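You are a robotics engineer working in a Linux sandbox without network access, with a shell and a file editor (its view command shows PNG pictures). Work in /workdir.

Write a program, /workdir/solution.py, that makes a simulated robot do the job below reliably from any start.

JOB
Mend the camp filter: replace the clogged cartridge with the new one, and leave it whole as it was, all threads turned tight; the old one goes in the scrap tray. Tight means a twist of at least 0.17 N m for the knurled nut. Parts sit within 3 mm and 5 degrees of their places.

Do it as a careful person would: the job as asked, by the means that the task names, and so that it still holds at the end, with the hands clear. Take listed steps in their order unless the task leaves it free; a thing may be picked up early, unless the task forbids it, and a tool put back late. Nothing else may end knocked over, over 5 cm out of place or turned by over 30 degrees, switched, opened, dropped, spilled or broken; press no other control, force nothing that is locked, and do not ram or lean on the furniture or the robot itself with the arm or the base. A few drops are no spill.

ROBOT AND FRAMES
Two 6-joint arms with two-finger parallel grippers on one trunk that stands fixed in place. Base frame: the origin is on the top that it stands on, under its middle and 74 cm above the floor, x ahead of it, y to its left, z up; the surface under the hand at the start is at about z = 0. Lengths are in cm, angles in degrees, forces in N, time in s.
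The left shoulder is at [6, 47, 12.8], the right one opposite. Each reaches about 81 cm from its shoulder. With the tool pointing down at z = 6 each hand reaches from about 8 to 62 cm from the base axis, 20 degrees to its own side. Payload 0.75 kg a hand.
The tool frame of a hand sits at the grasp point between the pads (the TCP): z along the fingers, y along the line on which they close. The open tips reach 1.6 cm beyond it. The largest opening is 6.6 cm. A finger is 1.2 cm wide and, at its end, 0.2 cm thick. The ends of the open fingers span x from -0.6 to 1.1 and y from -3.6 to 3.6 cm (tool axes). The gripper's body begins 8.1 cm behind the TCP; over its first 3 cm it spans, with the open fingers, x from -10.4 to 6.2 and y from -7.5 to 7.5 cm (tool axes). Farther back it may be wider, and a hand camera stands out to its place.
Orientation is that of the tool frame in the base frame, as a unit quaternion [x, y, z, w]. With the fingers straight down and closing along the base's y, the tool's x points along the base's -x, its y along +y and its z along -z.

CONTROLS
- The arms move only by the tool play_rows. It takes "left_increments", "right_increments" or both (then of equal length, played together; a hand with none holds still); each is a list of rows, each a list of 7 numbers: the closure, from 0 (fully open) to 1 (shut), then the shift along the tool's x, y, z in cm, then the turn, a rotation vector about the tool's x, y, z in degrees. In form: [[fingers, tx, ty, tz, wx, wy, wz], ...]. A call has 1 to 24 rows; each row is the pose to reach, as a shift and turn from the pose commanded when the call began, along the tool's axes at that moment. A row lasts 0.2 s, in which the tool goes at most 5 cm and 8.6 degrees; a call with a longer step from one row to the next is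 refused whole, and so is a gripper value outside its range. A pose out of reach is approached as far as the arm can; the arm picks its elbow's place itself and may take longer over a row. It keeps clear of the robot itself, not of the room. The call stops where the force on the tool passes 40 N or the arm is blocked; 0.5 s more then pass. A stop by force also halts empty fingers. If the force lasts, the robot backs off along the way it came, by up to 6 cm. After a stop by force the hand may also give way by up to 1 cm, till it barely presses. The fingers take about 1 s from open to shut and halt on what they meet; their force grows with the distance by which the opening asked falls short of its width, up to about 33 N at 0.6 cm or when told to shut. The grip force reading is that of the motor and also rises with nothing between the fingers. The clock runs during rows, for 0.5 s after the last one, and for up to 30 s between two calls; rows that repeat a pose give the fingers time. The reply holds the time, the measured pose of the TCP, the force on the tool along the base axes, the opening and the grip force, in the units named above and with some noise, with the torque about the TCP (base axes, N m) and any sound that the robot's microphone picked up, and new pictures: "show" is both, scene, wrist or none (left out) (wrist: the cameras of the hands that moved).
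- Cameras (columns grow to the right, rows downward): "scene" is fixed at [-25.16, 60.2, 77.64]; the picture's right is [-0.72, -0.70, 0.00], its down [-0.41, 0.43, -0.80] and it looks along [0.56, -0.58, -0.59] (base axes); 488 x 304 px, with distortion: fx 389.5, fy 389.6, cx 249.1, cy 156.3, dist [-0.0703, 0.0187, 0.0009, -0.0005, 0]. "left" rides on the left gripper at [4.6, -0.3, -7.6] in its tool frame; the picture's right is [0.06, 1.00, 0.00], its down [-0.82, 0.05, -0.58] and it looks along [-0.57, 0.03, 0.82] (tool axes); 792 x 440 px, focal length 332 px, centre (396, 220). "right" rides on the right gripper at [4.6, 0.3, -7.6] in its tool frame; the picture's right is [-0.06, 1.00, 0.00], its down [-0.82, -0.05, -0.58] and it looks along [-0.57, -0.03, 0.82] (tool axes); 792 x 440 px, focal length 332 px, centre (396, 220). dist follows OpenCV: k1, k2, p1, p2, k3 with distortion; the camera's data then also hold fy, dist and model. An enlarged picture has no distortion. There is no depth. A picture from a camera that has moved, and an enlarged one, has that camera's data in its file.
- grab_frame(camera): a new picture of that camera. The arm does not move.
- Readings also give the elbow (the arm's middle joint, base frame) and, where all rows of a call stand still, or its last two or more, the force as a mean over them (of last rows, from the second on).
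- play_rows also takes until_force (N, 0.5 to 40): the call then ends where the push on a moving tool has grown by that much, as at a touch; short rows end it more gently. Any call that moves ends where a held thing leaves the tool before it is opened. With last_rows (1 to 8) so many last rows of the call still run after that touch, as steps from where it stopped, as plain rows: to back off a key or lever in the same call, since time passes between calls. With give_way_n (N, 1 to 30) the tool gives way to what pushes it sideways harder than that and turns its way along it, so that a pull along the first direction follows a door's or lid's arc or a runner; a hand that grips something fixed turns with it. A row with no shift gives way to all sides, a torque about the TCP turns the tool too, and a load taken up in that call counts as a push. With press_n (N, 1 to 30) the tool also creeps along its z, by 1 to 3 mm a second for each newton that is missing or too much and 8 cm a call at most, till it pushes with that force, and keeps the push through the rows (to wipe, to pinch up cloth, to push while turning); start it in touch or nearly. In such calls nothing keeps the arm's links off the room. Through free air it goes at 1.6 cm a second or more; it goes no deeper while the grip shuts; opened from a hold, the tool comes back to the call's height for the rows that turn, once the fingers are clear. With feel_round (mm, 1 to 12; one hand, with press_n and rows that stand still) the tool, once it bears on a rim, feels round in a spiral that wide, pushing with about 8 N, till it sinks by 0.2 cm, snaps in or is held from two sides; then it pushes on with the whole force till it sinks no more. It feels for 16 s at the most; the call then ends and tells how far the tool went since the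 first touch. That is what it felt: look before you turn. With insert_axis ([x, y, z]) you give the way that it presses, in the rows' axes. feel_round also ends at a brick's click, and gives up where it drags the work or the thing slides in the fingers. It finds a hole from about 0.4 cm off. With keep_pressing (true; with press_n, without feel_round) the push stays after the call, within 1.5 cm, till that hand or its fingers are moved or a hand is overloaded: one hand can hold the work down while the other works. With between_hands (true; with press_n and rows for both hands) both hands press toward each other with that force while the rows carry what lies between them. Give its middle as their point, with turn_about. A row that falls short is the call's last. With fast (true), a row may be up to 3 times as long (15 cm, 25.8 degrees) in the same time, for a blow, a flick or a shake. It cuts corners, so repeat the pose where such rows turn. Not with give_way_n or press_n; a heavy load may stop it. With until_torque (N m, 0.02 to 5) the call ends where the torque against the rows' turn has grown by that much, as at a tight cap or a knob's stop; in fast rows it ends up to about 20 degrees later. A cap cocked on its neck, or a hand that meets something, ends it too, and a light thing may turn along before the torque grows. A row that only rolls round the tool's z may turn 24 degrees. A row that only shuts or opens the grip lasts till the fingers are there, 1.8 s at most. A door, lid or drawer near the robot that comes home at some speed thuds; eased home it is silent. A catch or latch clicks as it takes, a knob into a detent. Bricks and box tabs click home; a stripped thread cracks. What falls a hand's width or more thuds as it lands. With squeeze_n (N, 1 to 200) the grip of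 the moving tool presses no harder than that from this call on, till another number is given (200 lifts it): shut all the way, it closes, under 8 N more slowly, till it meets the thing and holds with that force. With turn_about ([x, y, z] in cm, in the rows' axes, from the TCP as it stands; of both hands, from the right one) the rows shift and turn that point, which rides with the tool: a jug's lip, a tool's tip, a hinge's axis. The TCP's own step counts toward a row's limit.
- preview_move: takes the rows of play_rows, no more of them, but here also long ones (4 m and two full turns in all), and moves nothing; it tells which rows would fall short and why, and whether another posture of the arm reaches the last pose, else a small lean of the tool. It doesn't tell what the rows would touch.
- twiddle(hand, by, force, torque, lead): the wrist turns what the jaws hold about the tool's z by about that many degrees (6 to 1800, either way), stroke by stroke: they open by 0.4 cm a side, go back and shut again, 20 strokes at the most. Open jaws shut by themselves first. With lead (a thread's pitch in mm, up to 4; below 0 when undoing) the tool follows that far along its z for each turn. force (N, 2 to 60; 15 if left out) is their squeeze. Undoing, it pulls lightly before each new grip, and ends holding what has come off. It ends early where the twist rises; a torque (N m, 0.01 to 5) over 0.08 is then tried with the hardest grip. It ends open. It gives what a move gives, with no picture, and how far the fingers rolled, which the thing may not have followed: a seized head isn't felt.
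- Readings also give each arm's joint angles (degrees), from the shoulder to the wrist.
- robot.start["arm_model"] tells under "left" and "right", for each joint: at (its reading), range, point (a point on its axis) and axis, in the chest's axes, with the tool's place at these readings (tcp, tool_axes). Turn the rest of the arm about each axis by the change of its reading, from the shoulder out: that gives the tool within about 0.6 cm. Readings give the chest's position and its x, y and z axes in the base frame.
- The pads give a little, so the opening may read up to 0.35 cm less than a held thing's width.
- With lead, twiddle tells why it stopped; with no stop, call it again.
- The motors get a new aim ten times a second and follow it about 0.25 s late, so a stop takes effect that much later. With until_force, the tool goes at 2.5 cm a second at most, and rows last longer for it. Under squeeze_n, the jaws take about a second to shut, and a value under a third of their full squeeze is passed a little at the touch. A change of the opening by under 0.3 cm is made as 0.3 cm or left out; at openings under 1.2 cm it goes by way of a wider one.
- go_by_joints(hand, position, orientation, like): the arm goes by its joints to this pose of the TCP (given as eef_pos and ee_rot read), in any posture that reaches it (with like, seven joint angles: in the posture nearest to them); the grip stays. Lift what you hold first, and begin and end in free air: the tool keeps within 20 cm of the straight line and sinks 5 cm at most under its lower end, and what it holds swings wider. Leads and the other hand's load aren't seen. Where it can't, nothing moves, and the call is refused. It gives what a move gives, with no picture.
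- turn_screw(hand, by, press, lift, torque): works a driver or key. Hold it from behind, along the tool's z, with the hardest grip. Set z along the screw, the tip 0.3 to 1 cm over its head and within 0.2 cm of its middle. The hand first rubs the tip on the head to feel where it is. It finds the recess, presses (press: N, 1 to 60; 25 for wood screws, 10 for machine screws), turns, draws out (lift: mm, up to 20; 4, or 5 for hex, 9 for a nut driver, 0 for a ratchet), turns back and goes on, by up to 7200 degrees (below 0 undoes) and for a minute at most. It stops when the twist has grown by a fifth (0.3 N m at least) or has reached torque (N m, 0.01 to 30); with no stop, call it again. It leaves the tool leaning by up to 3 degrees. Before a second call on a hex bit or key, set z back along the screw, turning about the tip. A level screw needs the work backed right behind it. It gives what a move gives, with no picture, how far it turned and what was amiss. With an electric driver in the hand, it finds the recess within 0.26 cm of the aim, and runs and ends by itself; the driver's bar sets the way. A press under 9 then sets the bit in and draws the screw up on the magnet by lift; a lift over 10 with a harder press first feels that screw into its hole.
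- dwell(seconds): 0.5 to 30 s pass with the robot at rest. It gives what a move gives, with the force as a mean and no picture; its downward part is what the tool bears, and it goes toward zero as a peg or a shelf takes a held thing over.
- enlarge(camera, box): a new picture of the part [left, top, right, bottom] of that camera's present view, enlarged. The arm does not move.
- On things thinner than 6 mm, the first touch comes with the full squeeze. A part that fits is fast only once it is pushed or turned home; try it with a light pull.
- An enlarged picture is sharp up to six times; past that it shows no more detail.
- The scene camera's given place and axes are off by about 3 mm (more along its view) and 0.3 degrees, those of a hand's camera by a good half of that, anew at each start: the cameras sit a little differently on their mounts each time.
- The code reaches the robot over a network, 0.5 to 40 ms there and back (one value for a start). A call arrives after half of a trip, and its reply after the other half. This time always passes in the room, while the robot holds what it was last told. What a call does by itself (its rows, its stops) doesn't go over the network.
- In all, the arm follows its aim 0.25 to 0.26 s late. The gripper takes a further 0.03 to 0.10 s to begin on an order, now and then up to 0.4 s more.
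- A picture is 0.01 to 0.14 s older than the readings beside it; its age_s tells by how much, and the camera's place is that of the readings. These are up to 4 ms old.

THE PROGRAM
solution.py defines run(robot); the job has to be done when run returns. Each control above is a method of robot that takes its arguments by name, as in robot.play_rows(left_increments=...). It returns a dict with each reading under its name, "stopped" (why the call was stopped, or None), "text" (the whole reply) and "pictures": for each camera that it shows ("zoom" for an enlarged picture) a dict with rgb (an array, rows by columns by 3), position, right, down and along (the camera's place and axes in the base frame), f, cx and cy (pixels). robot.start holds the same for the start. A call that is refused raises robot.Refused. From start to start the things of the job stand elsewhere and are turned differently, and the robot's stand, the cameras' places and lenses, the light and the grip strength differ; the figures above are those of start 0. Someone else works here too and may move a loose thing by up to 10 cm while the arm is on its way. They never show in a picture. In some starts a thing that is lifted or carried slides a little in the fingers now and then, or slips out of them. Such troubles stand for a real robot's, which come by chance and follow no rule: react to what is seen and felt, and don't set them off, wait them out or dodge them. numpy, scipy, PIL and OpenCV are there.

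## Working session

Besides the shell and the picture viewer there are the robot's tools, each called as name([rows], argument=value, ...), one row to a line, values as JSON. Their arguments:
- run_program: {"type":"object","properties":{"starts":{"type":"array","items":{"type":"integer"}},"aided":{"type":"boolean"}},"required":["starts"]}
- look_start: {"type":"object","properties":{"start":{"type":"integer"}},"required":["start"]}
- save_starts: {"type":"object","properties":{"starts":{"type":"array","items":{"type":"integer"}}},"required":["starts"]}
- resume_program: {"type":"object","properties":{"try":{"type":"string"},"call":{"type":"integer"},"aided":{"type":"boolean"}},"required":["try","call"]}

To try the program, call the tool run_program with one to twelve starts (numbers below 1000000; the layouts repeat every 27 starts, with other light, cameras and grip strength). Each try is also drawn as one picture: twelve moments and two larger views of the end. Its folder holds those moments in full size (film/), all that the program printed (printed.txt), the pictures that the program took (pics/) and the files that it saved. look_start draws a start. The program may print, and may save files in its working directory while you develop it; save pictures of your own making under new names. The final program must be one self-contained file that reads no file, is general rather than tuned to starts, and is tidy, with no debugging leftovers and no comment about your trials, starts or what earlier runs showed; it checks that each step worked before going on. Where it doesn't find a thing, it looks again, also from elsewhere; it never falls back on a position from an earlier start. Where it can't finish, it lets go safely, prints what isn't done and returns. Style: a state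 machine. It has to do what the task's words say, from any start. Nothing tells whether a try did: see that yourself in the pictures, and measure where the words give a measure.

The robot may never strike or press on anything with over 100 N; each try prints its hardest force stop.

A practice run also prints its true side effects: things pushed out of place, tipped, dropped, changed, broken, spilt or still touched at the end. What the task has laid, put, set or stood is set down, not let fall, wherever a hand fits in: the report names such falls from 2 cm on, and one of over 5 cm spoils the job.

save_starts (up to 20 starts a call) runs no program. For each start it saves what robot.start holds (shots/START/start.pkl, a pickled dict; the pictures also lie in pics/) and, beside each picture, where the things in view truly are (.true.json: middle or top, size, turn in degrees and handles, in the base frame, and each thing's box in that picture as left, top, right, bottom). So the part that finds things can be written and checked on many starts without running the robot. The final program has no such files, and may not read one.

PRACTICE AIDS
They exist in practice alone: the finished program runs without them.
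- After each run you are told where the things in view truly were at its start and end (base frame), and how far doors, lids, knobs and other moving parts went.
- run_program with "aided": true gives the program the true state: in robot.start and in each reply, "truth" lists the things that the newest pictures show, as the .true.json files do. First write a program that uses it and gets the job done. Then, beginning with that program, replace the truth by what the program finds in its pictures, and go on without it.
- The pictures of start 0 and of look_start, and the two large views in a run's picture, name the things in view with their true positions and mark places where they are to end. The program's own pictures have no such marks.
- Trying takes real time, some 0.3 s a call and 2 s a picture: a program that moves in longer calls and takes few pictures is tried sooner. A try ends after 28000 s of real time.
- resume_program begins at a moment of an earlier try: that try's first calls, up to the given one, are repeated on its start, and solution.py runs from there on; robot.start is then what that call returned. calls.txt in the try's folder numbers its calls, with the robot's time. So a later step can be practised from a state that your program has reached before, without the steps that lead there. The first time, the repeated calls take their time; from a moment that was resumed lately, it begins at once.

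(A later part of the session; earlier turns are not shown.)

```bash
cd /workdir; cut -c1-250 runs/020_start4/log.txt | sed 's/^\[[0-9]* [0-9]*s\] //; s/  */ /g'
```

```text
q [ 73.11 39.42 39.22 -2.57 97.19 -17.58] want [ 0.06 -0.05 -0.01 0.04 -0.08 -0.02] lag [-0.02 2.81 -0.07 -0.13 0.35 0.07] [-0.06 0.04 0.06 0.14 -0.01 0.09] F [9.2, 28.7, 8.4]
q [ 73.27 39.28 39.31 -2.59 96.93 -17.58] want [-0.1 0.1 -0.11 0.05 0.18 -0.02] lag [-0.06 2.7 0.75 -0.17 0.14 0.1 ] [ 0.07 -0.05 -0.04 -0.15 0.09 -0.06] F [3.0, 8.6, -2.7]
q [ 73.19 39.83 38.2 -2.49 97.58 -17.68] want [-0.02 -0.46 1.01 -0.04 -0.47 0.08] lag [ 0.22 0.47 0.05 -0.11 0.2 -0.01] [-0.01 -0.13 -0.1 -0.08 -0. -0.12] F [-3.0, -7.3, 0.3]
ramp 1 [-0.41 -0.04 -0.04 1.19 -0.05 -0.06] lag [-0.03 0.95 0.1 -0.09 0.11 -0.06]
ramp 2 [-1.08 0. -0.25 1.02 0.63 -0.21] lag [-0.11 0.66 -0.04 -0.18 0.08 -0.15]
ramp 3 [-0.18 0.04 2.21 1.13 -0.54 0.04] lag [-0.11 0.37 0.13 -0.25 -0.09 -0.21]
ramp 4 [0.32 0.59 2.5 4.62 1.11 1.07] lag [-0.14 0.24 0.05 -0.05 -0.04 -0.21]
ramp 5 [2.14 0.93 4.45 5.04 0.23 1.53] lag [-0.1 0.04 0.16 -0.1 -0.19 -0.25]
ramp 6 [3.92 1.69 6.36 4.68 0.49 3.62] lag [-0.06 -0.03 0.27 -0.21 -0.25 -0.17]
ramp 7 [4.75 3.13 7.81 8.76 0.64 3.5 ] lag [-0.07 0.1 0.32 0.04 -0.32 -0.26]
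ramp 8 [4.4 3.96 8.01 8.68 0.88 3.28] lag [-0.14 0.05 0.23 -0.05 -0.38 -0.35]
ramp 9 [6.67 5.48 8.28 8.73 2.71 4.64] lag [-0.07 0.2 0.14 -0.12 -0.31 -0.33]
ramp 10 [ 8.47 6.6 8.13 8.88 4.43 12.18] lag [-0.03 0.24 0. -0.19 -0.25 0.2 ]
ramp 9 [8.32 7.06 8.54 9. 6.76 7.76] lag [ 0.01 0.68 0.17 -0.1 0.01 -0.08]
ramp 8 [ 6.96 7.19 8.01 10.4 7.12 6.03] lag [-0.01 1.02 0.23 0.09 0.12 -0.13]
ramp 7 [6.91 7.24 8.03 9.6 5.5 6.06] lag [ 0.04 1.33 0.35 0.11 0.07 -0.05]
ramp 6 [6.91 7.13 8.19 9.61 5.35 6.05] lag [0.09 1.6 0.49 0.19 0.14 0.03]
ramp 5 [5.67 7.07 7.86 9.46 5.34 6.39] lag [0.08 1.88 0.57 0.25 0.22 0.13]
ramp 4 [4.69 6.92 7.99 5.68 3.12 6.16] lag [0.08 2.14 0.7 0.03 0.12 0.2 ]
ramp 3 [5.5 6.95 5.24 5.14 4. 6.25] lag [0.17 2.45 0.49 0.07 0.27 0.28]
ramp 2 [4.76 5.92 4.47 2.59 3.09 5.99] lag [ 0.18 2.44 0.52 -0.06 0.28 0.34]
ramp 1 [3.63 5.02 3.56 2.45 2.93 5.32] lag [0.18 2.47 0.53 0.01 0.35 0.37]
ramp 0 [2.42 4.15 2.24 0.07 2.54 0.94] lag [ 0.17 2.5 0.49 -0.1 0.4 0.1 ]
ramp -1 [ 0.63 3.56 0.54 -0.29 0.77 -0.3 ] lag [ 0.13 2.63 0.41 -0.05 0.33 0.08]
ramp -2 [-0.64 2.09 -0.38 -1.37 0.8 -1.51] lag [ 0.11 2.49 0.42 -0.05 0.42 0.06]
ramp -3 [-2.39 1.61 -2.12 -1.42 0.79 -2.16] lag [0.07 2.64 0.33 0.02 0.5 0.09]
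ramp -4 [-2.26 0.31 -3.05 -4.08 -0.75 -2.26] lag [ 0.13 2.55 0.34 -0.11 0.45 0.16]
ramp -5 [-7.13 -0.53 -4.01 -2.69 -0.8 -4.96] lag [-0.06 2.6 0.35 0.08 0.53 0.03]
ramp -6 [-7.92 -1.44 -5.37 -3.81 -0.79 -4.77] lag [-0.05 2.63 0.3 0.07 0.61 0.12]
ramp -5 [-7.42 -1.67 -5.58 -3.83 -4.78 -5.09] lag [-0.08 2.26 0.16 -0.01 0.21 0.02]
ramp -4 [-5.62 -1.68 -5.59 -3.73 -4.36 -3.91] lag [-0.04 1.95 0.03 -0.08 0.16 0.03]
ramp -3 [-5.15 -1.73 -4.77 -2.31 -4.71 -3.73] lag [-0.06 1.64 0.01 -0.05 0.06 -0.04]
ramp -2 [-5.37 -1.71 -3.49 -1.18 -4.14 -3.74] lag [-0.12 1.35 0.05 -0.04 0.02 -0.12]
ramp -1 [-5.29 -1.78 -2.68 -1.45 -3.83 -3.72] lag [-0.17 1.03 0.02 -0.14 -0.03 -0.19]
ramp 0 [-2.05 -1.74 -0.52 -1.77 -4.21 -2.63] lag [-0.06 0.74 0.16 -0.24 -0.14 -0.19]
ramp 1 [ 0.54 -1.75 2.25 -1.25 -4.3 -1.17] lag [ 0.02 0.43 0.38 -0.28 -0.23 -0.15]
ramp 2 [ 0.44 -0.95 2.12 2.38 1.74 -1.15] lag [-0.03 0.37 0.24 -0.07 0.17 -0.23]
ramp 3 [ 0.36 -0.38 2.23 2.54 1.72 -1.13] lag [-0.09 0.24 0.13 -0.14 0.09 -0.31]
ramp 4 [ 2.42 0.51 2. 2.08 3.16 -0.03] lag [-0.03 0.21 -0.01 -0.26 0.13 -0.3 ]
ramp 5 [2.15 1.52 2.79 6.13 2.96 0.07] lag [-0.1 0.21 -0.04 -0.01 0.03 -0.37]
ramp 6 [2.07 2.07 3.97 7.17 3.48 0.1 ] lag [-0.15 0.08 -0.02 -0.01 -0.01 -0.45]
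ramp 7 [4.53 4.38 4.39 7.21 6.42 7.83] lag [-0.08 0.47 -0.09 -0.09 0.15 0.09]
ramp 8 [5.08 4.61 5.16 7.05 6.32 8.79] lag [-0.1 0.24 -0.11 -0.18 0.06 0.09]
step [ 0.1 0. 0. -0.4 -0.2 -0.4] err [ 0.01 0.02 -0.15 -0.18 0.21 -0.18]
step [0.2 0. 0. 0.4 0.4 0.1] err [-0.04 0. -0. 0.08 -0.06 -0.13]
step [-0.4 0. 0. -0.4 0.1 0.2] err [-0.04 -0.02 -0. -0.23 0.12 0.01]
step [-0.1 -0. -0. -0.4 -0.2 -0.2] err [-0.08 -0. 0.01 -0.07 -0.21 0. ]
step [-0.4 0. 0. -0.4 -0.4 0.2] err [-0.03 -0.01 -0.02 0.01 0.29 0.05]
step [ 0.2 0. 0. -0.2 0.2 -0.1] err [-0.05 -0. -0.03 -0.02 -0.03 0.03]
step [-0.2 -0. 0. 0.2 -0.1 0.1] err [ 0.12 0.02 -0.06 0.04 0.24 -0.01]
step [ 0.1 0. 0. -0.1 0.4 -0.2] err [-0.04 -0.02 -0.02 0.07 -0.21 0.04]
step [-0.1 -0. -0. 0.4 -0.1 0.1] err [ 0.11 0. 0.02 -0.17 0.21 -0.03]
step [ 0.4 -0. 0. -0.1 0.4 -0.1] err [-0.1 -0.01 -0.01 -0.03 0.4 -0.29]
step [ 0.2 -0. 0. -0.1 0.4 -0.4] err [ 0.01 -0.01 0.01 -0.1 -0.3 -0.07]
step [ 0.2 -0. 0. 0.2 -0.4 -0.4] err [ 0.11 0.01 -0.01 0.04 0.28 0. ]
step [-0.1 -0. -0. 0.2 -0.2 -0.4] err [ 0.13 -0.01 0.01 -0.01 -0.09 0.1 ]
step [ 0.2 0. -0. -0.2 0.1 0.4] err [-0.03 0. -0. 0.11 0.41 0.17]
step [-0.4 -0. -0. 0.1 0.1 0.4] err [ 0.1 0.02 -0.11 0.08 0. 0.01]
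step [ 0.1 0. 0. 0.4 0.4 -0.4] err [ 0.03 -0.01 0. 0.11 0.08 -0.12]
step [-0.2 -0. 0. 0.2 -0.1 0.1] err [ 0.06 -0.03 0.02 0.01 -0.18 0.01]
step [ 0.2 0. -0. 0.2 0.1 -0.4] err [ 0.2 0.04 -0.01 -0.12 0.19 0.13]
step [ 0.2 -0. 0. 0.4 -0.1 0.1] err [ 0.21 -0.03 0.02 -0.11 0.14 0.16]
step [-0.1 0. -0. 0.4 0.2 0.1] err [-0. 0. -0.03 0.32 0.24 0.03]
step [ 0.1 -0. -0. -0.1 0.1 0.1] err [ 0.14 -0.02 -0.01 -0.01 0.31 0.1 ]
step [-0.4 0. -0. -0.2 -0.4 -0.2] err [ 0.04 0.01 -0.06 0.1 0.22 -0.12]
step [ 0.2 0. -0. 0.4 -0.4 -0.2] err [ 0.13 0.03 -0.01 0.09 0.04 -0.3 ]
step [ 0.1 0. 0. -0.4 -0.4 0.1] err [ 0.01 -0.06 0.03 0.04 -0.12 -0.1 ]
```

```bash
cd /workdir && wc -l src/*.py dev/*.py && cat src/a_geom.py src/b_vision.py
```

```text
   151 src/a_geom.py
   101 src/b2_models.py
   301 src/b_vision.py
   286 src/c_arm.py
    60 src/d_room.py
   388 src/e_work.py
   226 src/f_job.py
    19 dev/an1.py
    37 dev/an2.py
    11 dev/an3.py
    36 dev/cal1.py
    72 dev/cal2.py
    34 dev/dbg.py
   114 dev/dbg2.py
    26 dev/e1.py
    19 dev/e10.py
    34 dev/e11.py
    31 dev/e2.py
    21 dev/e3.py
    16 dev/e4.py
    30 dev/e5.py
    50 dev/e6.py
    12 dev/e7.py
    20 dev/e8.py
    13 dev/e9.py
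    40 dev/fing0.py
    43 dev/fing1.py
    25 dev/kin0.py
    57 dev/lib0.py
    14 dev/mont.py
    46 dev/off.py
    18 dev/ov.py
    28 dev/pnp0.py
     8 dev/sh.py
     7 dev/t1.py
    15 dev/t2.py
    14 dev/t3.py
    12 dev/t4.py
    21 dev/t5.py
    71 dev/vis0.py
    55 dev/x0.py
  2582 total
import cv2
import numpy as np
from scipy.spatial.transform import Rotation

UP = np.array([0.0, 0.0, 1.0])


class Trouble(Exception):
    """A step did not work out."""


# ---------------------------------------------------------------- geometry (cm, degrees)

def turn(rotvec):
    return cv2.Rodrigues(np.radians(np.asarray(rotvec, float)))[0]


def rotvec(R):
    return Rotation.from_matrix(R).as_rotvec(degrees=True)


def about_y(angle):
    c, s = np.cos(np.radians(angle)), np.sin(np.radians(angle))
    return np.array([[c, 0, s], [0, 1, 0], [-s, 0, c]])


def about_z(angle):
    c, s = np.cos(np.radians(angle)), np.sin(np.radians(angle))
    return np.array([[c, -s, 0], [s, c, 0], [0, 0, 1]])


def unit(v):
    return v / np.linalg.norm(v, axis=-1, keepdims=True)


def wrap(angle, period=360.0):
    return (angle + period / 2) % period - period / 2


def heading(v):
    return float(np.degrees(np.arctan2(v[1], v[0])))


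def towards(angle):
    return about_z(angle)[:, 0]


def flat(v):
    return np.array([v[0], v[1], 0.0])


def span(v):
    return float(np.hypot(v[0], v[1]))


def angle_between(a, b):
    return float(np.degrees(np.arctan2(np.linalg.norm(np.cross(a, b)), a @ b)))


def swing(a, b):
    """The least rotation that takes direction a to direction b."""
    axis = np.cross(a, b)
    return turn(axis / (np.linalg.norm(axis) + 1e-12) * angle_between(a, b))


class Pose:
    """A place and an orientation."""

    def __init__(self, p=(0, 0, 0), R=np.eye(3)):
        self.p, self.R = np.array(p, float), np.array(R, float)

    def __matmul__(self, other):
        return Pose(self.p + self.R @ other.p, self.R @ other.R)

    def __call__(self, points):
        return np.asarray(points, float) @ self.R.T + self.p

    @property
    def axis(self):
        return self.R[:, 2]

    @property
    def tilt(self):
        return angle_between(self.axis, UP)

    @property
    def yaw(self):
        return heading(self.R[:, 0])

    def inverse(self):
        return Pose(-self.R.T @ self.p, self.R.T)

    def shifted(self, by):
        return Pose(self.p + by, self.R)

    def raised(self, by):
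        return self.shifted(UP * by)

    def nudged(self, x):
        """Shifted by x[:3] and turned about its own origin by x[3:], both along the world's axes."""
        return Pose(self.p + x[:3], turn(x[3:]) @ self.R)

    def to(self, other):
        """The nudge that leads to the other pose."""
        return np.r_[other.p - self.p, rotvec(other.R @ self.R.T)]


def upright(point, yaw=0.0):
    return Pose(point, about_z(yaw))


def pointing_down(yaw, lean=0.0):
    """Tool axes with the hand's camera looking towards yaw, and the fingers leaning that way."""
    return about_z(yaw) @ about_y(180 - lean)


# ---------------------------------------------------------------- arm kinematics

UPPER_ARM = np.array([5.955, 0.0, 30.0])
FOREARM, HAND = 30.0, 19.97
JOINT_LOW = np.array([-170, -100, 28, -170, -100, -172])
JOINT_HIGH = np.array([170, 67, 170, 170, 122, 172])


def forward(q):
    """Tool pose seen from the shoulder, and its Jacobian (cm and degrees per degree)."""
    R, point = np.eye(3), np.zeros(3)
    axes, points = [], []
    links = (0 * UP, UPPER_ARM, FOREARM * UP, 0 * UP, 0 * UP, HAND * UP)
    for angle, column, link in zip(q, (2, 1, 1, 2, 1, 2), links):
        axes.append(R[:, column])
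        points.append(point)
        R = R @ (about_z(angle) if column == 2 else about_y(angle))
        point = point + R @ link
    axes = np.array(axes)
    return Pose(point, R), np.vstack([np.radians(np.cross(axes, point - np.array(points))).T, axes.T])


def inverse(pose):
    """Joint angles (elbow up) for a tool pose seen from the shoulder; None if it is too far."""
    wrist = pose.p - HAND * pose.axis
    upper, far = np.linalg.norm(UPPER_ARM), np.linalg.norm(wrist)
    if not 5 < far < upper + FOREARM:
        return None
    bend = np.degrees(np.arccos((far ** 2 - upper ** 2 - FOREARM ** 2) / (2 * upper * FOREARM)))
    inner = np.degrees(np.arccos((far ** 2 + upper ** 2 - FOREARM ** 2) / (2 * upper * far)))
    kink = heading(UPPER_ARM[[2, 0]])
    q = [heading(wrist), heading([wrist[2], span(wrist)]) - inner - kink, bend + kink]
    M = (about_z(q[0]) @ about_y(q[1] + q[2])).T @ pose.R
    return np.array(q + [heading(M[:, 2]), heading([M[2, 2], span(M[:, 2])]), heading([-M[2, 0], M[2, 1]])])


# ---------------------------------------------------------------- pictures and edges

TABLE_COLOUR = np.array([180.0, 165.0, 138.0])


def table_gain(images):
    """The factors that give the table, which fills most of these pictures, its standard colour."""
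    colours = np.vstack([image[::4, ::4].reshape(-1, 3) for image in images])
    colours = colours[colours.sum(1) > 0.6 * np.percentile(colours.sum(1), 90)]
    hues = np.c_[blueness(colours), redness(colours)]
    usual = np.median(hues[hues[:, 0] < np.percentile(hues[:, 0], 70)], axis=0)
    return TABLE_COLOUR / np.median(colours[np.abs(hues - usual).max(1) < 0.015], axis=0)


class View:
    """A picture with the best known pose of its camera."""

    def __init__(self, picture, gain=1.0):
        self.image = (np.asarray(picture["rgb"]) * gain).astype(np.float32)
        self.f = picture["f"]
        self.centre = np.array([picture["cx"], picture["cy"]]) - 0.5
        axes = np.array([picture["right"], picture["down"], picture["along"]]).T
        self.camera = Pose(picture["position"], Rotation.from_matrix(axes).as_matrix())
        self.hidden = np.zeros(self.image.shape[:2], np.uint8)

    def project(self, points):
        d = (np.asarray(points, float) - self.camera.p) @ self.camera.R
        return self.centre + self.f * d[..., :2] / np.maximum(d[..., 2:], 0.5)

    def depth(self, points):
        return (points - self.camera.p) @ self.camera.axis

    def on_level(self, pixels, z):
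        """Where the rays through these pixels meet the level z."""
        q = (np.asarray(pixels, float) - self.centre) / self.f
        rays = np.concatenate([q, np.ones_like(q[..., :1])], -1) @ self.camera.R.T
        return self.camera.p + rays * (z - self.camera.p[2]) / np.minimum(rays[..., 2:], -1e-3)

    def colours(self, pixels):
        pixels = pixels.astype(np.float32)
        return cv2.remap(self.image, pixels[..., 0], pixels[..., 1], cv2.INTER_LINEAR, borderValue=(np.nan,) * 3)

    def cover(self, clouds, margin=3):
        """The mask of what is hidden, with the outlines of these point clouds added."""
        mask = self.hidden.copy()
        for cloud in clouds:
            cloud = cloud[self.depth(cloud) > 0.5]
            if len(cloud) > 2:
                hull = cv2.convexHull(np.round(self.project(cloud)).astype(np.int32))
                cv2.fillConvexPoly(mask, hull, 1)
                cv2.polylines(mask, [hull], True, 1, 2 * margin + 1)
        return mask

    def patches(self, test, z, blockers=()):
        """The patches of one colour, laid on the level z: (pose along the long side, area, length) of each."""
        mask = test(cv2.GaussianBlur(self.image, (0, 0), 1)) & (self.cover(blockers) == 0)
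        mask = cv2.morphologyEx(mask.astype(np.uint8), cv2.MORPH_CLOSE, np.ones((5, 5), np.uint8))
        mask = cv2.morphologyEx(mask, cv2.MORPH_OPEN, np.ones((3, 3), np.uint8))
        for contour in cv2.findContours(mask, cv2.RETR_EXTERNAL, cv2.CHAIN_APPROX_SIMPLE)[0]:
            rim = cv2.convexHull(self.on_level(contour[:, 0], z)[:, :2].astype(np.float32))
            middle, (length, width), angle = cv2.minAreaRect(rim)
            pose = Pose([*middle, 0], about_z(angle + 90 * (width > length)))
            if span(pose.p - self.camera.p) < 2.5 * (self.camera.p[2] - z):
                yield pose, cv2.contourArea(rim), max(length, width)

    def shows(self, pixels, mask):
        height, width = mask.shape
        u, v = np.moveaxis(np.round(pixels).astype(int), -1, 0)
        within = (u > 3) & (u < width - 4) & (v > 3) & (v < height - 4)
        return within & (mask[np.clip(v, 0, height - 1), np.clip(u, 0, width - 1)] == 0)


def blueness(c):
    return (c[..., 2] - c[..., 0]) / (c.sum(-1) + 20)


def redness(c):
    return (c[..., 0] - c[..., 1]) / (c.sum(-1) + 20)


def greenness(c):
    return (c[..., 1] - np.maximum(c[..., 0], c[..., 2])) / (c.sum(-1) + 20)


def tint(c):
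    return (c.max(-1) - c.min(-1)) / (c.sum(-1) + 20)


def is_blue(c):
    return blueness(c) > 0.1


def is_red(c):
    return redness(c) > 0.24


def is_green(c):
    return greenness(c) > 0.06


def is_grey(c):
    return (tint(c) < 0.035) & (c.sum(-1) > 0.4 * TABLE_COLOUR.sum())


def is_dark(c):
    return (tint(c) < 0.08) & (c.sum(-1) < 0.42 * TABLE_COLOUR.sum())


def is_table(c):
    hue = (np.abs(blueness(c) - blueness(TABLE_COLOUR)) < 0.03) & (np.abs(redness(c) - redness(TABLE_COLOUR)) < 0.02)
    return hue & (c.sum(-1) > 0.55 * TABLE_COLOUR.sum())


# Edge tests: how well the colours on the two sides of an edge suit it; 1 or more is a clear edge.

def darker(inside, outside):
    return np.log((outside.sum(-1) + 15) / (inside.sum(-1) + 15)) / 0.7


def dimmer(inside, outside):
    return 8 * darker(inside, outside)


def blacker(inside, outside):
    return np.where(inside.sum(-1) < 0.65 * TABLE_COLOUR.sum(), 1.5 * darker(inside, outside), 0)


def bluer(inside, outside):
    gain = (blueness(inside) - np.maximum(blueness(outside), -0.02)) / 0.12
    return np.where(blueness(inside) > 0.06, gain, 0)


def redder(inside, outside):
    return np.where(redness(inside) > 0.18, (redness(inside) - redness(outside)) / 0.16, 0)


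def greener(inside, outside):
    return (greenness(inside) - np.maximum(greenness(outside), -0.01)) / 0.08


def greyer(inside, outside):
    return np.where(inside.sum(-1) > 0.3 * TABLE_COLOUR.sum(), (np.minimum(tint(outside), 0.08) - tint(inside)) / 0.04, 0)


def differs(inside, outside):
    return np.abs(np.log((inside + 8) / (outside + 8))).max(-1) / 0.15


def reverse(test):
    return lambda inside, outside: test(outside, inside)


def find_edges(view, pixels, normals, reach, test):
    """Along each normal, the nearest step that passes the test (a score of about 1 or more)."""
    steps = np.arange(-reach - 3, reach + 3.01, 0.5)
    profile = view.colours(pixels[:, None] + steps[None, :, None] * normals[:, None])
    at = [profile[:, k:k + len(steps) - 12] for k in range(13)]
    score = np.nan_to_num(test((at[1] + at[3] + at[4]) / 3, (at[8] + at[9] + at[11]) / 3), nan=-1)
    slope = np.nan_to_num(np.linalg.norm(at[4] - at[8], axis=-1))
    slope /= slope.max(1, keepdims=True) + 1e-6
    best = (np.minimum(score, 1) + 0.3 * slope - 0.3 * np.abs(steps[6:-6]) / reach).argmax(1)
    found = score[np.arange(len(pixels)), best] > 0.5
    offset = steps[6:-6][best]
    fine = np.arange(-2.5, 2.51, 0.5)
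    for _ in range(2):
        profile = view.colours(pixels[:, None] + (offset[:, None] + fine)[..., None] * normals[:, None])
        step = profile[:, :2].mean(1) - profile[:, -2:].mean(1)
        slope = np.einsum("nsc,nc->ns", profile[:, :-1] - profile[:, 1:], step)
        slope = np.clip(slope - 0.3 * slope.max(1, keepdims=True), 0, None)
        offset = offset + np.nan_to_num(slope @ (fine[1:] - 0.25) / (slope.sum(1) + 1e-9))
    return pixels + offset[:, None] * normals, found


def circle(radius, z, count=48, centre=(0, 0)):
    a = np.arange(count) * 2 * np.pi / count
    return np.c_[centre[0] + radius * np.cos(a), centre[1] + radius * np.sin(a), np.full(count, z)]


def lathe(*profile):
    return np.vstack([circle(radius, z) for radius, z in profile])


def box(half_x, half_y, low, high):
    return np.array([[x, y, z] for x in (-half_x, half_x) for y in (-half_y, half_y) for z in (low, high)], float)


def rounded_box(half_x, half_y, low, high, radius):
    angles = np.radians(np.linspace(0, 90, 5))
    ball = np.array([[np.cos(e) * np.cos(a), np.cos(e) * np.sin(a), np.sin(e)] for e in angles for a in angles])
    corners = box(half_x - radius, half_y - radius, low + radius, high - radius)
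    return np.vstack([c + radius * ball * np.sign(c - corners.mean(0)) for c in corners])


class Outline:
    """The silhouette of a convex cloud of points.

    keep picks the stretches that are to be used; under so many pixels a cm (detail) it is left out.
    """

    def __init__(self, cloud, test, keep=None, step=3, detail=0):
        self.cloud, self.test, self.keep, self.step, self.detail = cloud, test, keep, step, detail

    def shifted(self, by):
        return Outline(self.cloud + by, self.test, self.keep, self.step, self.detail)

    def trace(self, view, pose):
        """Points on the edge in the thing's own frame, and their outward normals in the picture."""
        world = pose(self.cloud)
        pixels, depth = view.project(world), np.maximum(view.depth(world), 0.5)
        a = cv2.convexHull(pixels.astype(np.float32), returnPoints=False).ravel()
        b = np.roll(a, -1)
        side = pixels[b] - pixels[a]
        length = np.linalg.norm(side, axis=1)
        run = np.r_[0, np.cumsum(length)]
        s = np.arange(0, run[-1] - 1e-3, max(self.step, run[-1] / 500))
        k = np.searchsorted(run, s, "right") - 1
        t = (s - run[k]) / length[k]
        t = (t * depth[a[k]] / (t * depth[a[k]] + (1 - t) * depth[b[k]]))[:, None]
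        points = self.cloud[a[k]] * (1 - t) + self.cloud[b[k]] * t
        normals = side[k][:, ::-1] * [1, -1] / length[k, None]
        keep = np.full(len(points), view.f > self.detail * depth.mean())
        if self.keep:
            keep &= self.keep(points, pose.inverse()(view.camera.p))
        return points[keep], normals[keep]


class Line:
    """A straight edge from a to b; the outside is to the left of it in the picture."""

    def __init__(self, a, b, test, count=10):
        self.points, self.test = np.linspace(a, b, count), test

    def trace(self, view, pose):
        ends = view.project(pose(self.points[[0, -1]]))
        return self.points, np.tile(unit(ends[1] - ends[0])[::-1] * [1, -1], (len(self.points), 1))


class Sighting:
    """The outcome of a fit: the pose, what the picture told about it, and how well the edges agreed."""

    def __init__(self, pose, information, matched, expected, pixels):
        self.pose, self.information, self.matched, self.pixels = pose, information, matched, pixels
        self.share = matched / max(expected, 1)
        self.sure = matched >= 20 and self.share > 0.45


def traced(view, edges, pose, mask):
    """For each edge, those of its points that are in sight, with their pixels and normals."""
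    for edge in edges:
        points, normals = edge.trace(view, pose)
        pixels = view.project(pose(points))
        shown = view.shows(pixels, mask)
        if shown.any():
            yield edge, points[shown], pixels[shown], normals[shown]


def best_shift(view, edges, pose, mask, reach):
    """The shift in the picture at which most edges pass their tests."""
    steps = np.arange(-reach, reach + 1, max(1.5, reach / 24))
    shifts = np.stack(np.meshgrid(steps, steps), -1).reshape(-1, 2)
    total = -0.01 * np.linalg.norm(shifts, axis=1)
    gap = max(2.0, steps[1] - steps[0])
    for edge, _, pixels, normals in traced(view, edges, pose, mask):
        pixels, normals = pixels[::2], normals[::2]
        at = pixels[None] + shifts[:, None]
        score = edge.test(view.colours(at - gap * normals), view.colours(at + gap * normals))
        total = total + (np.clip(np.nan_to_num(score), 0, 1) * view.shows(at, mask)).sum(1)
    return shifts[total.argmax()]


def locate(view, edges, guess, spread, blockers=(), search=0, reaches=(6, 4, 2.5, 2)):
    """Fit a thing's pose to its edges. spread: the guess's standard deviations or its covariance."""
    spread = np.asarray(spread, float)
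    prior = np.linalg.inv(spread if spread.ndim == 2 else np.diag(spread ** 2))
    mask = view.cover(blockers)
    x, pose = np.zeros(6), guess
    shift = best_shift(view, edges, guess, mask, search) if search else np.zeros(2)
    for reach in reaches:
        rows = [(points, normals, *find_edges(view, pixels + shift, normals, reach, edge.test))
                for edge, points, pixels, normals in traced(view, edges, pose, mask)]
        shift = np.zeros(2)
        if not rows:
            return Sighting(guess, np.zeros((6, 6)), 0, 0, np.zeros((0, 2)))
        points, normals, seen, found = (np.concatenate(column) for column in zip(*rows))
        points, normals, seen = points[found], normals[found], seen[found]
        noise = 0.3 * np.sqrt(max(len(points) / 15, 1))
        for width in (4 * reach, reach, reach / 3, reach / 4, reach / 4):
            world = pose(points)
            pixels = view.project(world)
            miss = ((pixels - seen) * normals).sum(1)
            across = np.c_[normals, -(normals * (pixels - view.centre)).sum(1) / view.f]
            pull = across @ view.camera.R.T * (view.f / view.depth(world))[:, None]
            J = np.c_[pull, np.radians(np.cross(world - pose.p, pull))]
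            weight = 1 / (1 + (miss / width) ** 2) / noise ** 2
            information = J.T @ (J * weight[:, None])
            x = x - np.linalg.solve(information + prior, J.T @ (weight * miss) + prior @ x)
            pose = guess.nudged(x)
    close = np.abs(miss) < 1.2
    return Sighting(pose, information, int(close.sum()), len(found), seen[close])
```

```bash
cd /workdir && cat src/b2_models.py src/c_arm.py
```

```text
# ---------------------------------------------------------------- the things: origin under the middle, x along the length

class Kind:
    """The shape and looks of a thing, and how it is gripped.

    patch: the colour, height and area of what shows of it from above.
    tips: how high above its underside the fingertips hold it; lean: the hand's lean then.
    """

    def __init__(self, body, edges, patch, width=0.0, tips=0.0, squeeze=0, lean=0.0, pad=0.25, is_round=True):
        self.body, self.edges, self.patch, self.is_round = body, edges, patch, is_round
        self.width, self.tips, self.squeeze, self.lean, self.pad = width, tips, squeeze, lean, pad
        self.height, self.radius = body[:, 2].max(), np.hypot(body[:, 0], body[:, 1]).max()
        self.opening = min(width + 1.5, FULL_OPENING)

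    def grasp(self, lean=None):
        """The hand's pose, seen from the thing."""
        R = pointing_down(0, self.lean if lean is None else lean)
        return Pose(UP * self.tips - R @ [self.pad, 0, FINGERTIP], R)


def disc(radius, low, high, bevel=0.1):
    return lathe((radius - bevel, low), (radius, low + bevel), (radius, high - bevel), (radius - bevel, high))


def facing(points, eye):
    """Which points of a round part lie on the side that is turned to the eye."""
    return points[:, :2] @ eye[:2] > (points[:, :2] ** 2).sum(1)


def between(low, high):
    return lambda points, eye: (points[:, 2] > low) & (points[:, 2] < high)


FULL_OPENING, FINGERTIP = 6.6, 1.58
ROD_OFFSET, ROD_TOP, TRAY_FLOOR = 5.2, 18.7, 0.4

NUT_HOLE = Outline(circle(0.33, 1.62), darker, step=1.5, detail=20)
NUT = Kind(np.vstack([disc(1.2, 0.5, 1.7), circle(0.65, 0)]),
           [Outline(disc(1.16, 0.55, 1.7, 0.06), bluer, step=2), NUT_HOLE],
           (is_blue, 1.5, 4.5), width=2.3, tips=0.35, squeeze=20, pad=0.0)
YOKE = Kind(box(6.6, 1.3, 0, 1), [Outline(box(6.56, 1.26, 1, 1), greyer)],
            (is_grey, 1.0, 34), width=2.6, tips=0.25, squeeze=16, is_round=False)
DOME = Kind(np.vstack([disc(2.95, 0, 12.6), circle(1.4, 14)]),
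            [Outline(disc(1.4, 12.6, 14), bluer, step=2), Outline(disc(2.95, 0, 12.6, 0.05), dimmer, step=4)],
            (is_blue, 13.6, 7), width=2.8, tips=12.9, squeeze=24, lean=10)
STRAINER = Kind(disc(2.2, 0, 1),
                [Outline(disc(2.2, 0, 1), greener), Outline(circle(1.93, 1), reverse(greener), detail=24)],
                (is_green, 0.9, 15), width=4.4, tips=0.3, squeeze=12)
BLOCK = Kind(np.vstack([disc(2.2, 0, 2.4), circle(0.5, 3.2)]), [Outline(disc(2.2, 0, 2.4), blacker)],
             (is_dark, 2.0, 16), width=4.4, tips=1.0, squeeze=14)
RING = Kind(disc(1.9, 0, 0.8), [Outline(disc(1.9, 0, 0.8), redder)],
            (is_red, 0.7, 11), width=3.8, tips=0.2, squeeze=7)
CARTRIDGE = Kind(np.vstack([disc(2.1, 0, 7.0), circle(0.6, 8.6)]),
                 [Outline(disc(2.1, 6.3, 7.0), bluer), Outline(circle(2.07, 0.7), reverse(bluer), facing),
                  Outline(lathe((2.05, 0.7), (2.05, 6.3)), differs, between(1.1, 5.5))],
                 (is_blue, 7.0, 14), width=4.2, tips=5.7, squeeze=14)
TRAY = Kind(box(6.5, 5.5, 0, 2.5), [Outline(rounded_box(6.5, 5.5, 0, 2.5, 0.8), redder)],
            (is_red, 2.0, 143), is_round=False)
BASE = Kind(box(11.6, 6, 0, 3), [Outline(rounded_box(9.52, 6, 0, 2.85, 0.56), bluer, between(1.4, 3), step=2)],
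            (is_blue, 2.4, 230), is_round=False)
ROD_EDGES = [Outline(lathe((0.3, 3.5), (0.3, ROD_TOP)) + [x, 0, 0], differs, between(5, 18.2), step=4)
             for x in (-ROD_OFFSET, ROD_OFFSET)]
FRAME = box(6.6, 3, 0, 19.7)

FINGER = np.array([[-1.289, 0.313, -1.5], [-0.13, -0.02, FINGERTIP], [0.748, -0.018, FINGERTIP],
                   [0.795, 0.393, FINGERTIP], [1.394, 1.813, -1.5]])


def finger_corners(opening, side):
    return (FINGER + [0, opening / 2, 0]) * [1, side, 1]


def finger_edges(opening):
    edges = []
    for side in (-1, 1):
        corners = finger_corners(opening, side)
        for a, b in ((0, 1), (1, 2), (3, 4)):
            a, b = (corners[a], corners[b])[::side]
            edges.append(Line(a + 0.15 * (b - a), b + 0.15 * (a - b), darker))
    return edges


def finger_clouds(opening):
    """Convex pieces that hide what the fingers hide from the hand's camera."""
    clouds = []
    for side in (-1, 1):
        c = finger_corners(opening, side)
        root, knuckle = c[1] + 2.6 * (c[0] - c[1]), c[3] + 1.5 * (c[4] - c[3])
        wide = np.array([0, 14.0 * side, 0])
        clouds += [np.vstack([c, root, knuckle]), np.vstack([root, knuckle, root + wide, knuckle + wide])]
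    return clouds


def hand_cloud(opening):
    """Points on the outside of the hand: fingers, rail, camera, motor housing and wrist."""
    half = opening / 2
    slabs = ((-0.2, 0.8, half + 0.4, FINGERTIP), (-1.3, 1.4, half + 1.8, -1.5), (-2.6, 2.9, half + 2.7, -4.5),
             (-2, 2, 7.5, -7.4), (2, 6.2, 1, -7.4), (-12, -4, 2.4, -10), (-12, 6.2, 3, -14), (-4, 4, 4, -20))
    return np.array([[x, y, z] for back, front, side, z in slabs
                     for x in np.linspace(back, front, 4) for y in np.linspace(-side, side, 5)])


# ---------------------------------------------------------------- what the readings are off by, and where the filter is

class Belief:
    """A Kalman filter that every picture of the fingers or of the filter refines.

    For each arm it holds six joint offsets and the camera's shift and turn on its mount;
    last come the filter's x, y and yaw.
    """

    def __init__(self):
        arm = [1.5, 1, 1.5, 3, 3, 3, 0.25, 0.25, 0.25, 0.2, 0.2, 0.2]
        self.state = np.zeros(27)
        self.doubt = np.diag(np.square(arm + arm + [0, 0, 0]))

    def filter(self, state=None):
        x, y, yaw = (self.state if state is None else state)[24:]
        return upright([x, y, 0], yaw)

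    def loosen(self, first, spread):
        k = first + np.arange(len(spread))
        self.doubt[k, k] += np.square(spread)

    def filter_moved(self, shift, spin, to=None):
        self.loosen(24, [shift, shift, spin])
        if to is not None:
            self.state[24:] = *to.p[:2], to.yaw

    def learn(self, view, edges, seems, blockers=(), search=0):
        """Fit the edges of a known thing; seems(state) is where it would seem to be. Tells whether that worked."""
        expected = seems(self.state)
        H = np.array([expected.to(seems(self.state + 0.01 * e)) / 0.01 for e in np.eye(27)]).T
        spread = H @ self.doubt @ H.T + np.diag([0.01] * 3 + [0.03] * 3) ** 2
        sight = locate(view, edges, expected, spread, blockers, search, (10, 6, 4, 2.5, 2))
        change = expected.to(sight.pose)
        if not sight.sure or change @ np.linalg.solve(spread, change) > 40:
            return False
        gain = self.doubt @ H.T @ np.linalg.inv(spread)
        remaining = np.linalg.inv(np.linalg.inv(spread) + sight.information)
        self.state = self.state + gain @ change
        self.doubt = self.doubt - gain @ (spread - remaining) @ gain.T
        return True


# ---------------------------------------------------------------- one arm

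SAFE_LEVEL = 21.0


class Arm:
    """An arm with its hand and camera. q holds the joint readings; poses are true ones."""

    def __init__(self, robot, name, belief):
        self.robot, self.name, self.belief = robot, name, belief
        start = robot.start
        self.first = 0 if name == "right" else 12
        self.signs = np.array([1, 1, 1, 1, 1, 1] if name == "right" else [-1, 1, 1, -1, 1, -1])
        self.shoulder = np.add(start["chest position"], start["arm_model"][name]["point"][1])
        self.read(start)
        reading = forward(self.q)[0].shifted(self.shoulder)
        self.mount = reading.inverse() @ View(start["pictures"][name]).camera
        self.command = self.q - self.lag(self.q, 0)
        self.closure, self.gain, self.last_fix = 0.0, 1.0, self.q
        self.shortfall = np.zeros((2, 6))

    # readings and poses

    def read(self, reply):
        q = np.delete(reply[self.name + "_joint angles"], 2) * self.signs
        rotation = Rotation.from_quat(reply[self.name + "_ee_rot"]).as_matrix()
        self.q = self.refined(q, Pose(reply[self.name + "_eef_pos"], rotation))
        self.width = reply[self.name + "_width"]
        self.twist = float(np.dot(reply[self.name + "_wrist_torque"], -rotation[:, 2]))
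        return reply

    def refined(self, q, reading):
        """Joint angles near q that agree with a read tool pose, which has finer steps than they."""
        pose, J = forward(q)
        weights = np.array([1 / 0.015] * 3 + [1 / 0.07] * 3)
        J, miss = J.T * weights, pose.shifted(self.shoulder).to(reading) * weights
        return q + np.linalg.solve(J @ J.T + np.eye(6) / 0.05 ** 2, J @ miss)

    def errors(self, state=None):
        return (self.belief.state if state is None else state)[self.first:self.first + 12]

    def pose(self, q=None, state=None):
        return forward((self.q if q is None else q) + self.errors(state)[:6])[0].shifted(self.shoulder)

    def camera(self, q=None, state=None):
        return self.pose(q, state) @ self.mount.nudged(self.errors(state)[6:])

    def joints(self, pose):
        """The readings at which the tool truly has this pose; None if it is out of reach."""
        q = inverse(pose.shifted(-self.shoulder))
        if q is None:
            return None
        q = q - self.errors()[:6]
        return q if np.all((q > JOINT_LOW) & (q < JOINT_HIGH)) else None

    def reach(self, pose):
        """The readings for this pose, with the hand leaning outwards as far as it must to get there."""
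        sideways = towards(self.bearing(pose.p) + 90)
        for lean in np.arange(0, 50, 0.5):
            q = self.joints(Pose(pose.p, turn(-lean * sideways) @ pose.R))
            if q is not None:
                return q
        raise Trouble(f"the {self.name} arm cannot reach {np.round(pose.p)}")

    def bearing(self, point):
        return heading(point - self.shoulder)

    def distance(self, point):
        return span(point - self.shoulder)

    def out(self, bearing, distance, z, lean=0.0):
        return Pose(flat(self.shoulder) + distance * towards(bearing) + z * UP, pointing_down(bearing, lean))

    # pictures

    def look(self):
        view = View(self.robot.grab_frame(camera=self.name)["pictures"][self.name], self.gain)
        self.q = view.q = self.refined(self.q, view.camera @ self.mount.inverse())
        view.camera = self.camera()
        view.hidden = view.cover([self.pose()(cloud) for cloud in finger_clouds(self.width)])
        return view

    def learn_from_fingers(self, view):
        hand, mount = self.pose(), self.mount.nudged(self.errors()[6:])
        hidden, view.hidden = view.hidden, 0 * view.hidden
        self.belief.learn(view, finger_edges(self.width),
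                          lambda state: hand @ mount @ self.mount.nudged(self.errors(state)[6:]).inverse(), search=24)
        view.camera, view.hidden = self.camera(), hidden

    def learn_from_filter(self, view, edges, blockers, search):
        moved = min(np.abs(self.q - self.last_fix)[:5].max() / 30, 1) + 0.05
        self.belief.loosen(self.first, [0.08 * np.sqrt(moved)] * 6)
        self.last_fix = self.q
        worked = self.belief.learn(
            view, edges, lambda state: view.camera @ self.camera(state=state).inverse() @ self.belief.filter(state),
            blockers, search)
        view.camera = self.camera()
        return worked

    # motion

    @staticmethod
    def lag(q, way):
        """How far the joints rest off their command, by gravity and by friction against the way they went."""
        pose = forward(q)[0]
        out = span(pose.p - HAND * pose.axis)
        sag = np.array([0, 0.028 * out, 0.37, 0, 0, 0])
        return sag - way * np.array([0.17, 0.3 + 0.019 * out, 0.5, 0.25, 0.28, 0.28])

    def send(self, steps, command, **options):
        """One call of rows. Tells why it was stopped, if it was."""
        rows = [[float(v) for v in (self.closure, *step)] for step in steps]
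        stopped = self.read(self.robot.play_rows(**{self.name + "_increments": rows}, **options))["stopped"]
        self.command = self.q.copy() if stopped else command
        return stopped

    def play(self, commands, **options):
        """Send joint commands as rows, in as many calls as they need."""
        path = [self.command]
        for command in commands:
            step = forward(path[-1])[0].to(forward(command)[0])
            parts = int(max(np.linalg.norm(step[:3]) / 4.6, np.linalg.norm(step[3:]) / 8.2)) + 1
            path += list(np.linspace(path[-1], command, parts + 1)[1:])
        for first in range(1, len(path), 24):
            origin, batch = forward(self.command)[0].inverse(), path[first:first + 24]
            steps = [Pose().to(origin @ forward(command)[0]) for command in batch]
            stopped = self.send(steps, batch[-1], **options)
            if stopped:
                raise Trouble(f"the {self.name} arm was stopped: {stopped}")

    def follow(self, path, free=True):
        """Pass through these joint readings, leading each joint by its friction.

        In free air, how far each joint falls short on either way is kept for the next move.
        """
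        path = np.array([self.q] + list(path))
        ways = np.clip(np.diff(path, axis=0) / 0.03, -1, 1)
        self.play([q - self.lag(q, way) + (self.shortfall * [1 - way, 1 + way]).sum(0) / 2
                   for q, way in zip(path[1:], ways)])
        if free:
            self.shortfall += np.clip(0.7 * (path[-1] - self.q), -0.3, 0.3) * [ways[-1] == -1, ways[-1] == 1]
            self.shortfall = np.clip(self.shortfall, -0.6, 0.6)

    @staticmethod
    def shares(count):
        """Even steps from 0 to 1, the last one short."""
        count = int(count) + 2
        return np.r_[np.arange(1, count) / (count - 0.7), 1]

    def move(self, goal, speed=2.5, free=True):
        """Go straight to a pose, at so many cm a row."""
        start = self.pose()
        step = start.to(goal)
        rows = max(np.linalg.norm(step[:3]) / speed, np.linalg.norm(step[3:]) / 6)
        self.follow([self.reach(start.nudged(step * share)) for share in self.shares(rows)], free)

    def sweep(self, goal):
        """Swing to a pose joint by joint, never lower than the two ends."""
        start, end = self.pose(), self.reach(goal)
        path = []
        for share in self.shares(max(np.linalg.norm(goal.p - start.p) / 3.2, np.abs(end - self.q).max() / 7)):
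            pose = self.pose(self.q + share * (end - self.q))
            path.append(self.reach(pose.raised(start.p[2] + share * (goal.p[2] - start.p[2]) - pose.p[2])))
        self.follow(path)

    def rise(self, hang=FINGERTIP):
        """Go straight up till what hangs so far under the TCP is above the filter."""
        pose = self.pose()
        if pose.p[2] < SAFE_LEVEL + hang - 0.4:
            self.move(pose.raised(SAFE_LEVEL + hang - pose.p[2]))

    def travel(self, goal, hang=FINGERTIP):
        """Go up, across and down to a pose."""
        over = goal.raised(max(SAFE_LEVEL + hang - goal.p[2], 0))
        self.rise(hang)
        self.sweep(over)
        if over.p[2] > goal.p[2]:
            self.move(goal)

    def rest(self):
        self.travel(self.out(0, 24, 32))

    def trim(self, goal, point=(0, 0, 0), after=np.zeros(6)):
        """Bring a point of the tool over its goal, and the yaw right, with the light wrist joints alone.

        after: a change of the joints that is still to come.
        """
        for _ in range(3):
            q = self.q + after
            pose, J = forward(q + self.errors()[:6])
            arm = pose.R @ np.asarray(point, float)
            miss = np.r_[(goal(point) - self.pose(q)(point))[:2], self.pose(q).to(goal)[5]]
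            if span(miss) < 0.025 and abs(miss[2]) < 0.4:
                break
            shift = J[:3, 3:] + np.radians(np.cross(J[3:, 3:].T, arm)).T
            wrist = np.linalg.solve(np.vstack([shift[:2], J[5, 3:]]), miss)
            self.follow([self.q + np.r_[0, 0, 0, np.clip(wrist, -2, 2)]])

    def settle(self, goal, point=(0, 0, 0), after=np.zeros(6)):
        """Get to a pose close by as exactly as the joints allow."""
        for _ in range(3):
            miss = self.pose(self.q + after).to(goal)
            if np.linalg.norm(miss[:3]) < 0.1 and np.linalg.norm(miss[3:]) < 0.6:
                break
            self.follow([self.reach(goal) - after])
        self.trim(goal, point, after)

    def dip(self, depth):
        """The turn of the shoulder joint that lowers the tool so far."""
        return np.array([0, np.degrees(depth / self.distance(self.pose().p)), 0, 0, 0, 0])

    def nod(self, depth):
        """Lower or raise the tool by the shoulder joint alone; tells how far it really went."""
        height, dip = self.pose().p[2], self.dip(depth)
        self.follow([self.q + dip * share for share in self.shares(abs(depth) / 0.25)], free=False)
        return height - self.pose().p[2]

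    def relax(self):
        self.follow([self.q])

    def roll(self, by, speed=22, **options):
        """Turn the hand about its own axis. Tells why it was stopped, if it was."""
        count = int(abs(by) / speed) + 1
        steps = [[0, 0, 0, 0, 0, by * (k + 1) / count] for k in range(count)]
        return self.send(steps, self.command + [0, 0, 0, 0, 0, by], **options)

    def open(self, opening=FULL_OPENING):
        self.closure = float(np.clip(1 - opening / FULL_OPENING, 0, 1))
        self.play([self.command])

    def shut(self, squeeze):
        self.closure = 1.0
        self.play([self.command], squeeze_n=squeeze)

    def take_command(self):
        """Make the command a known one, in free air."""
        command = self.q - self.lag(self.q, 0)
        pose = forward(command)[0].shifted(self.shoulder)
        self.read(self.robot.go_by_joints(hand=self.name, position=pose.p.tolist(),
                                          orientation=Rotation.from_matrix(pose.R).as_quat().tolist()))
        self.command = command
```

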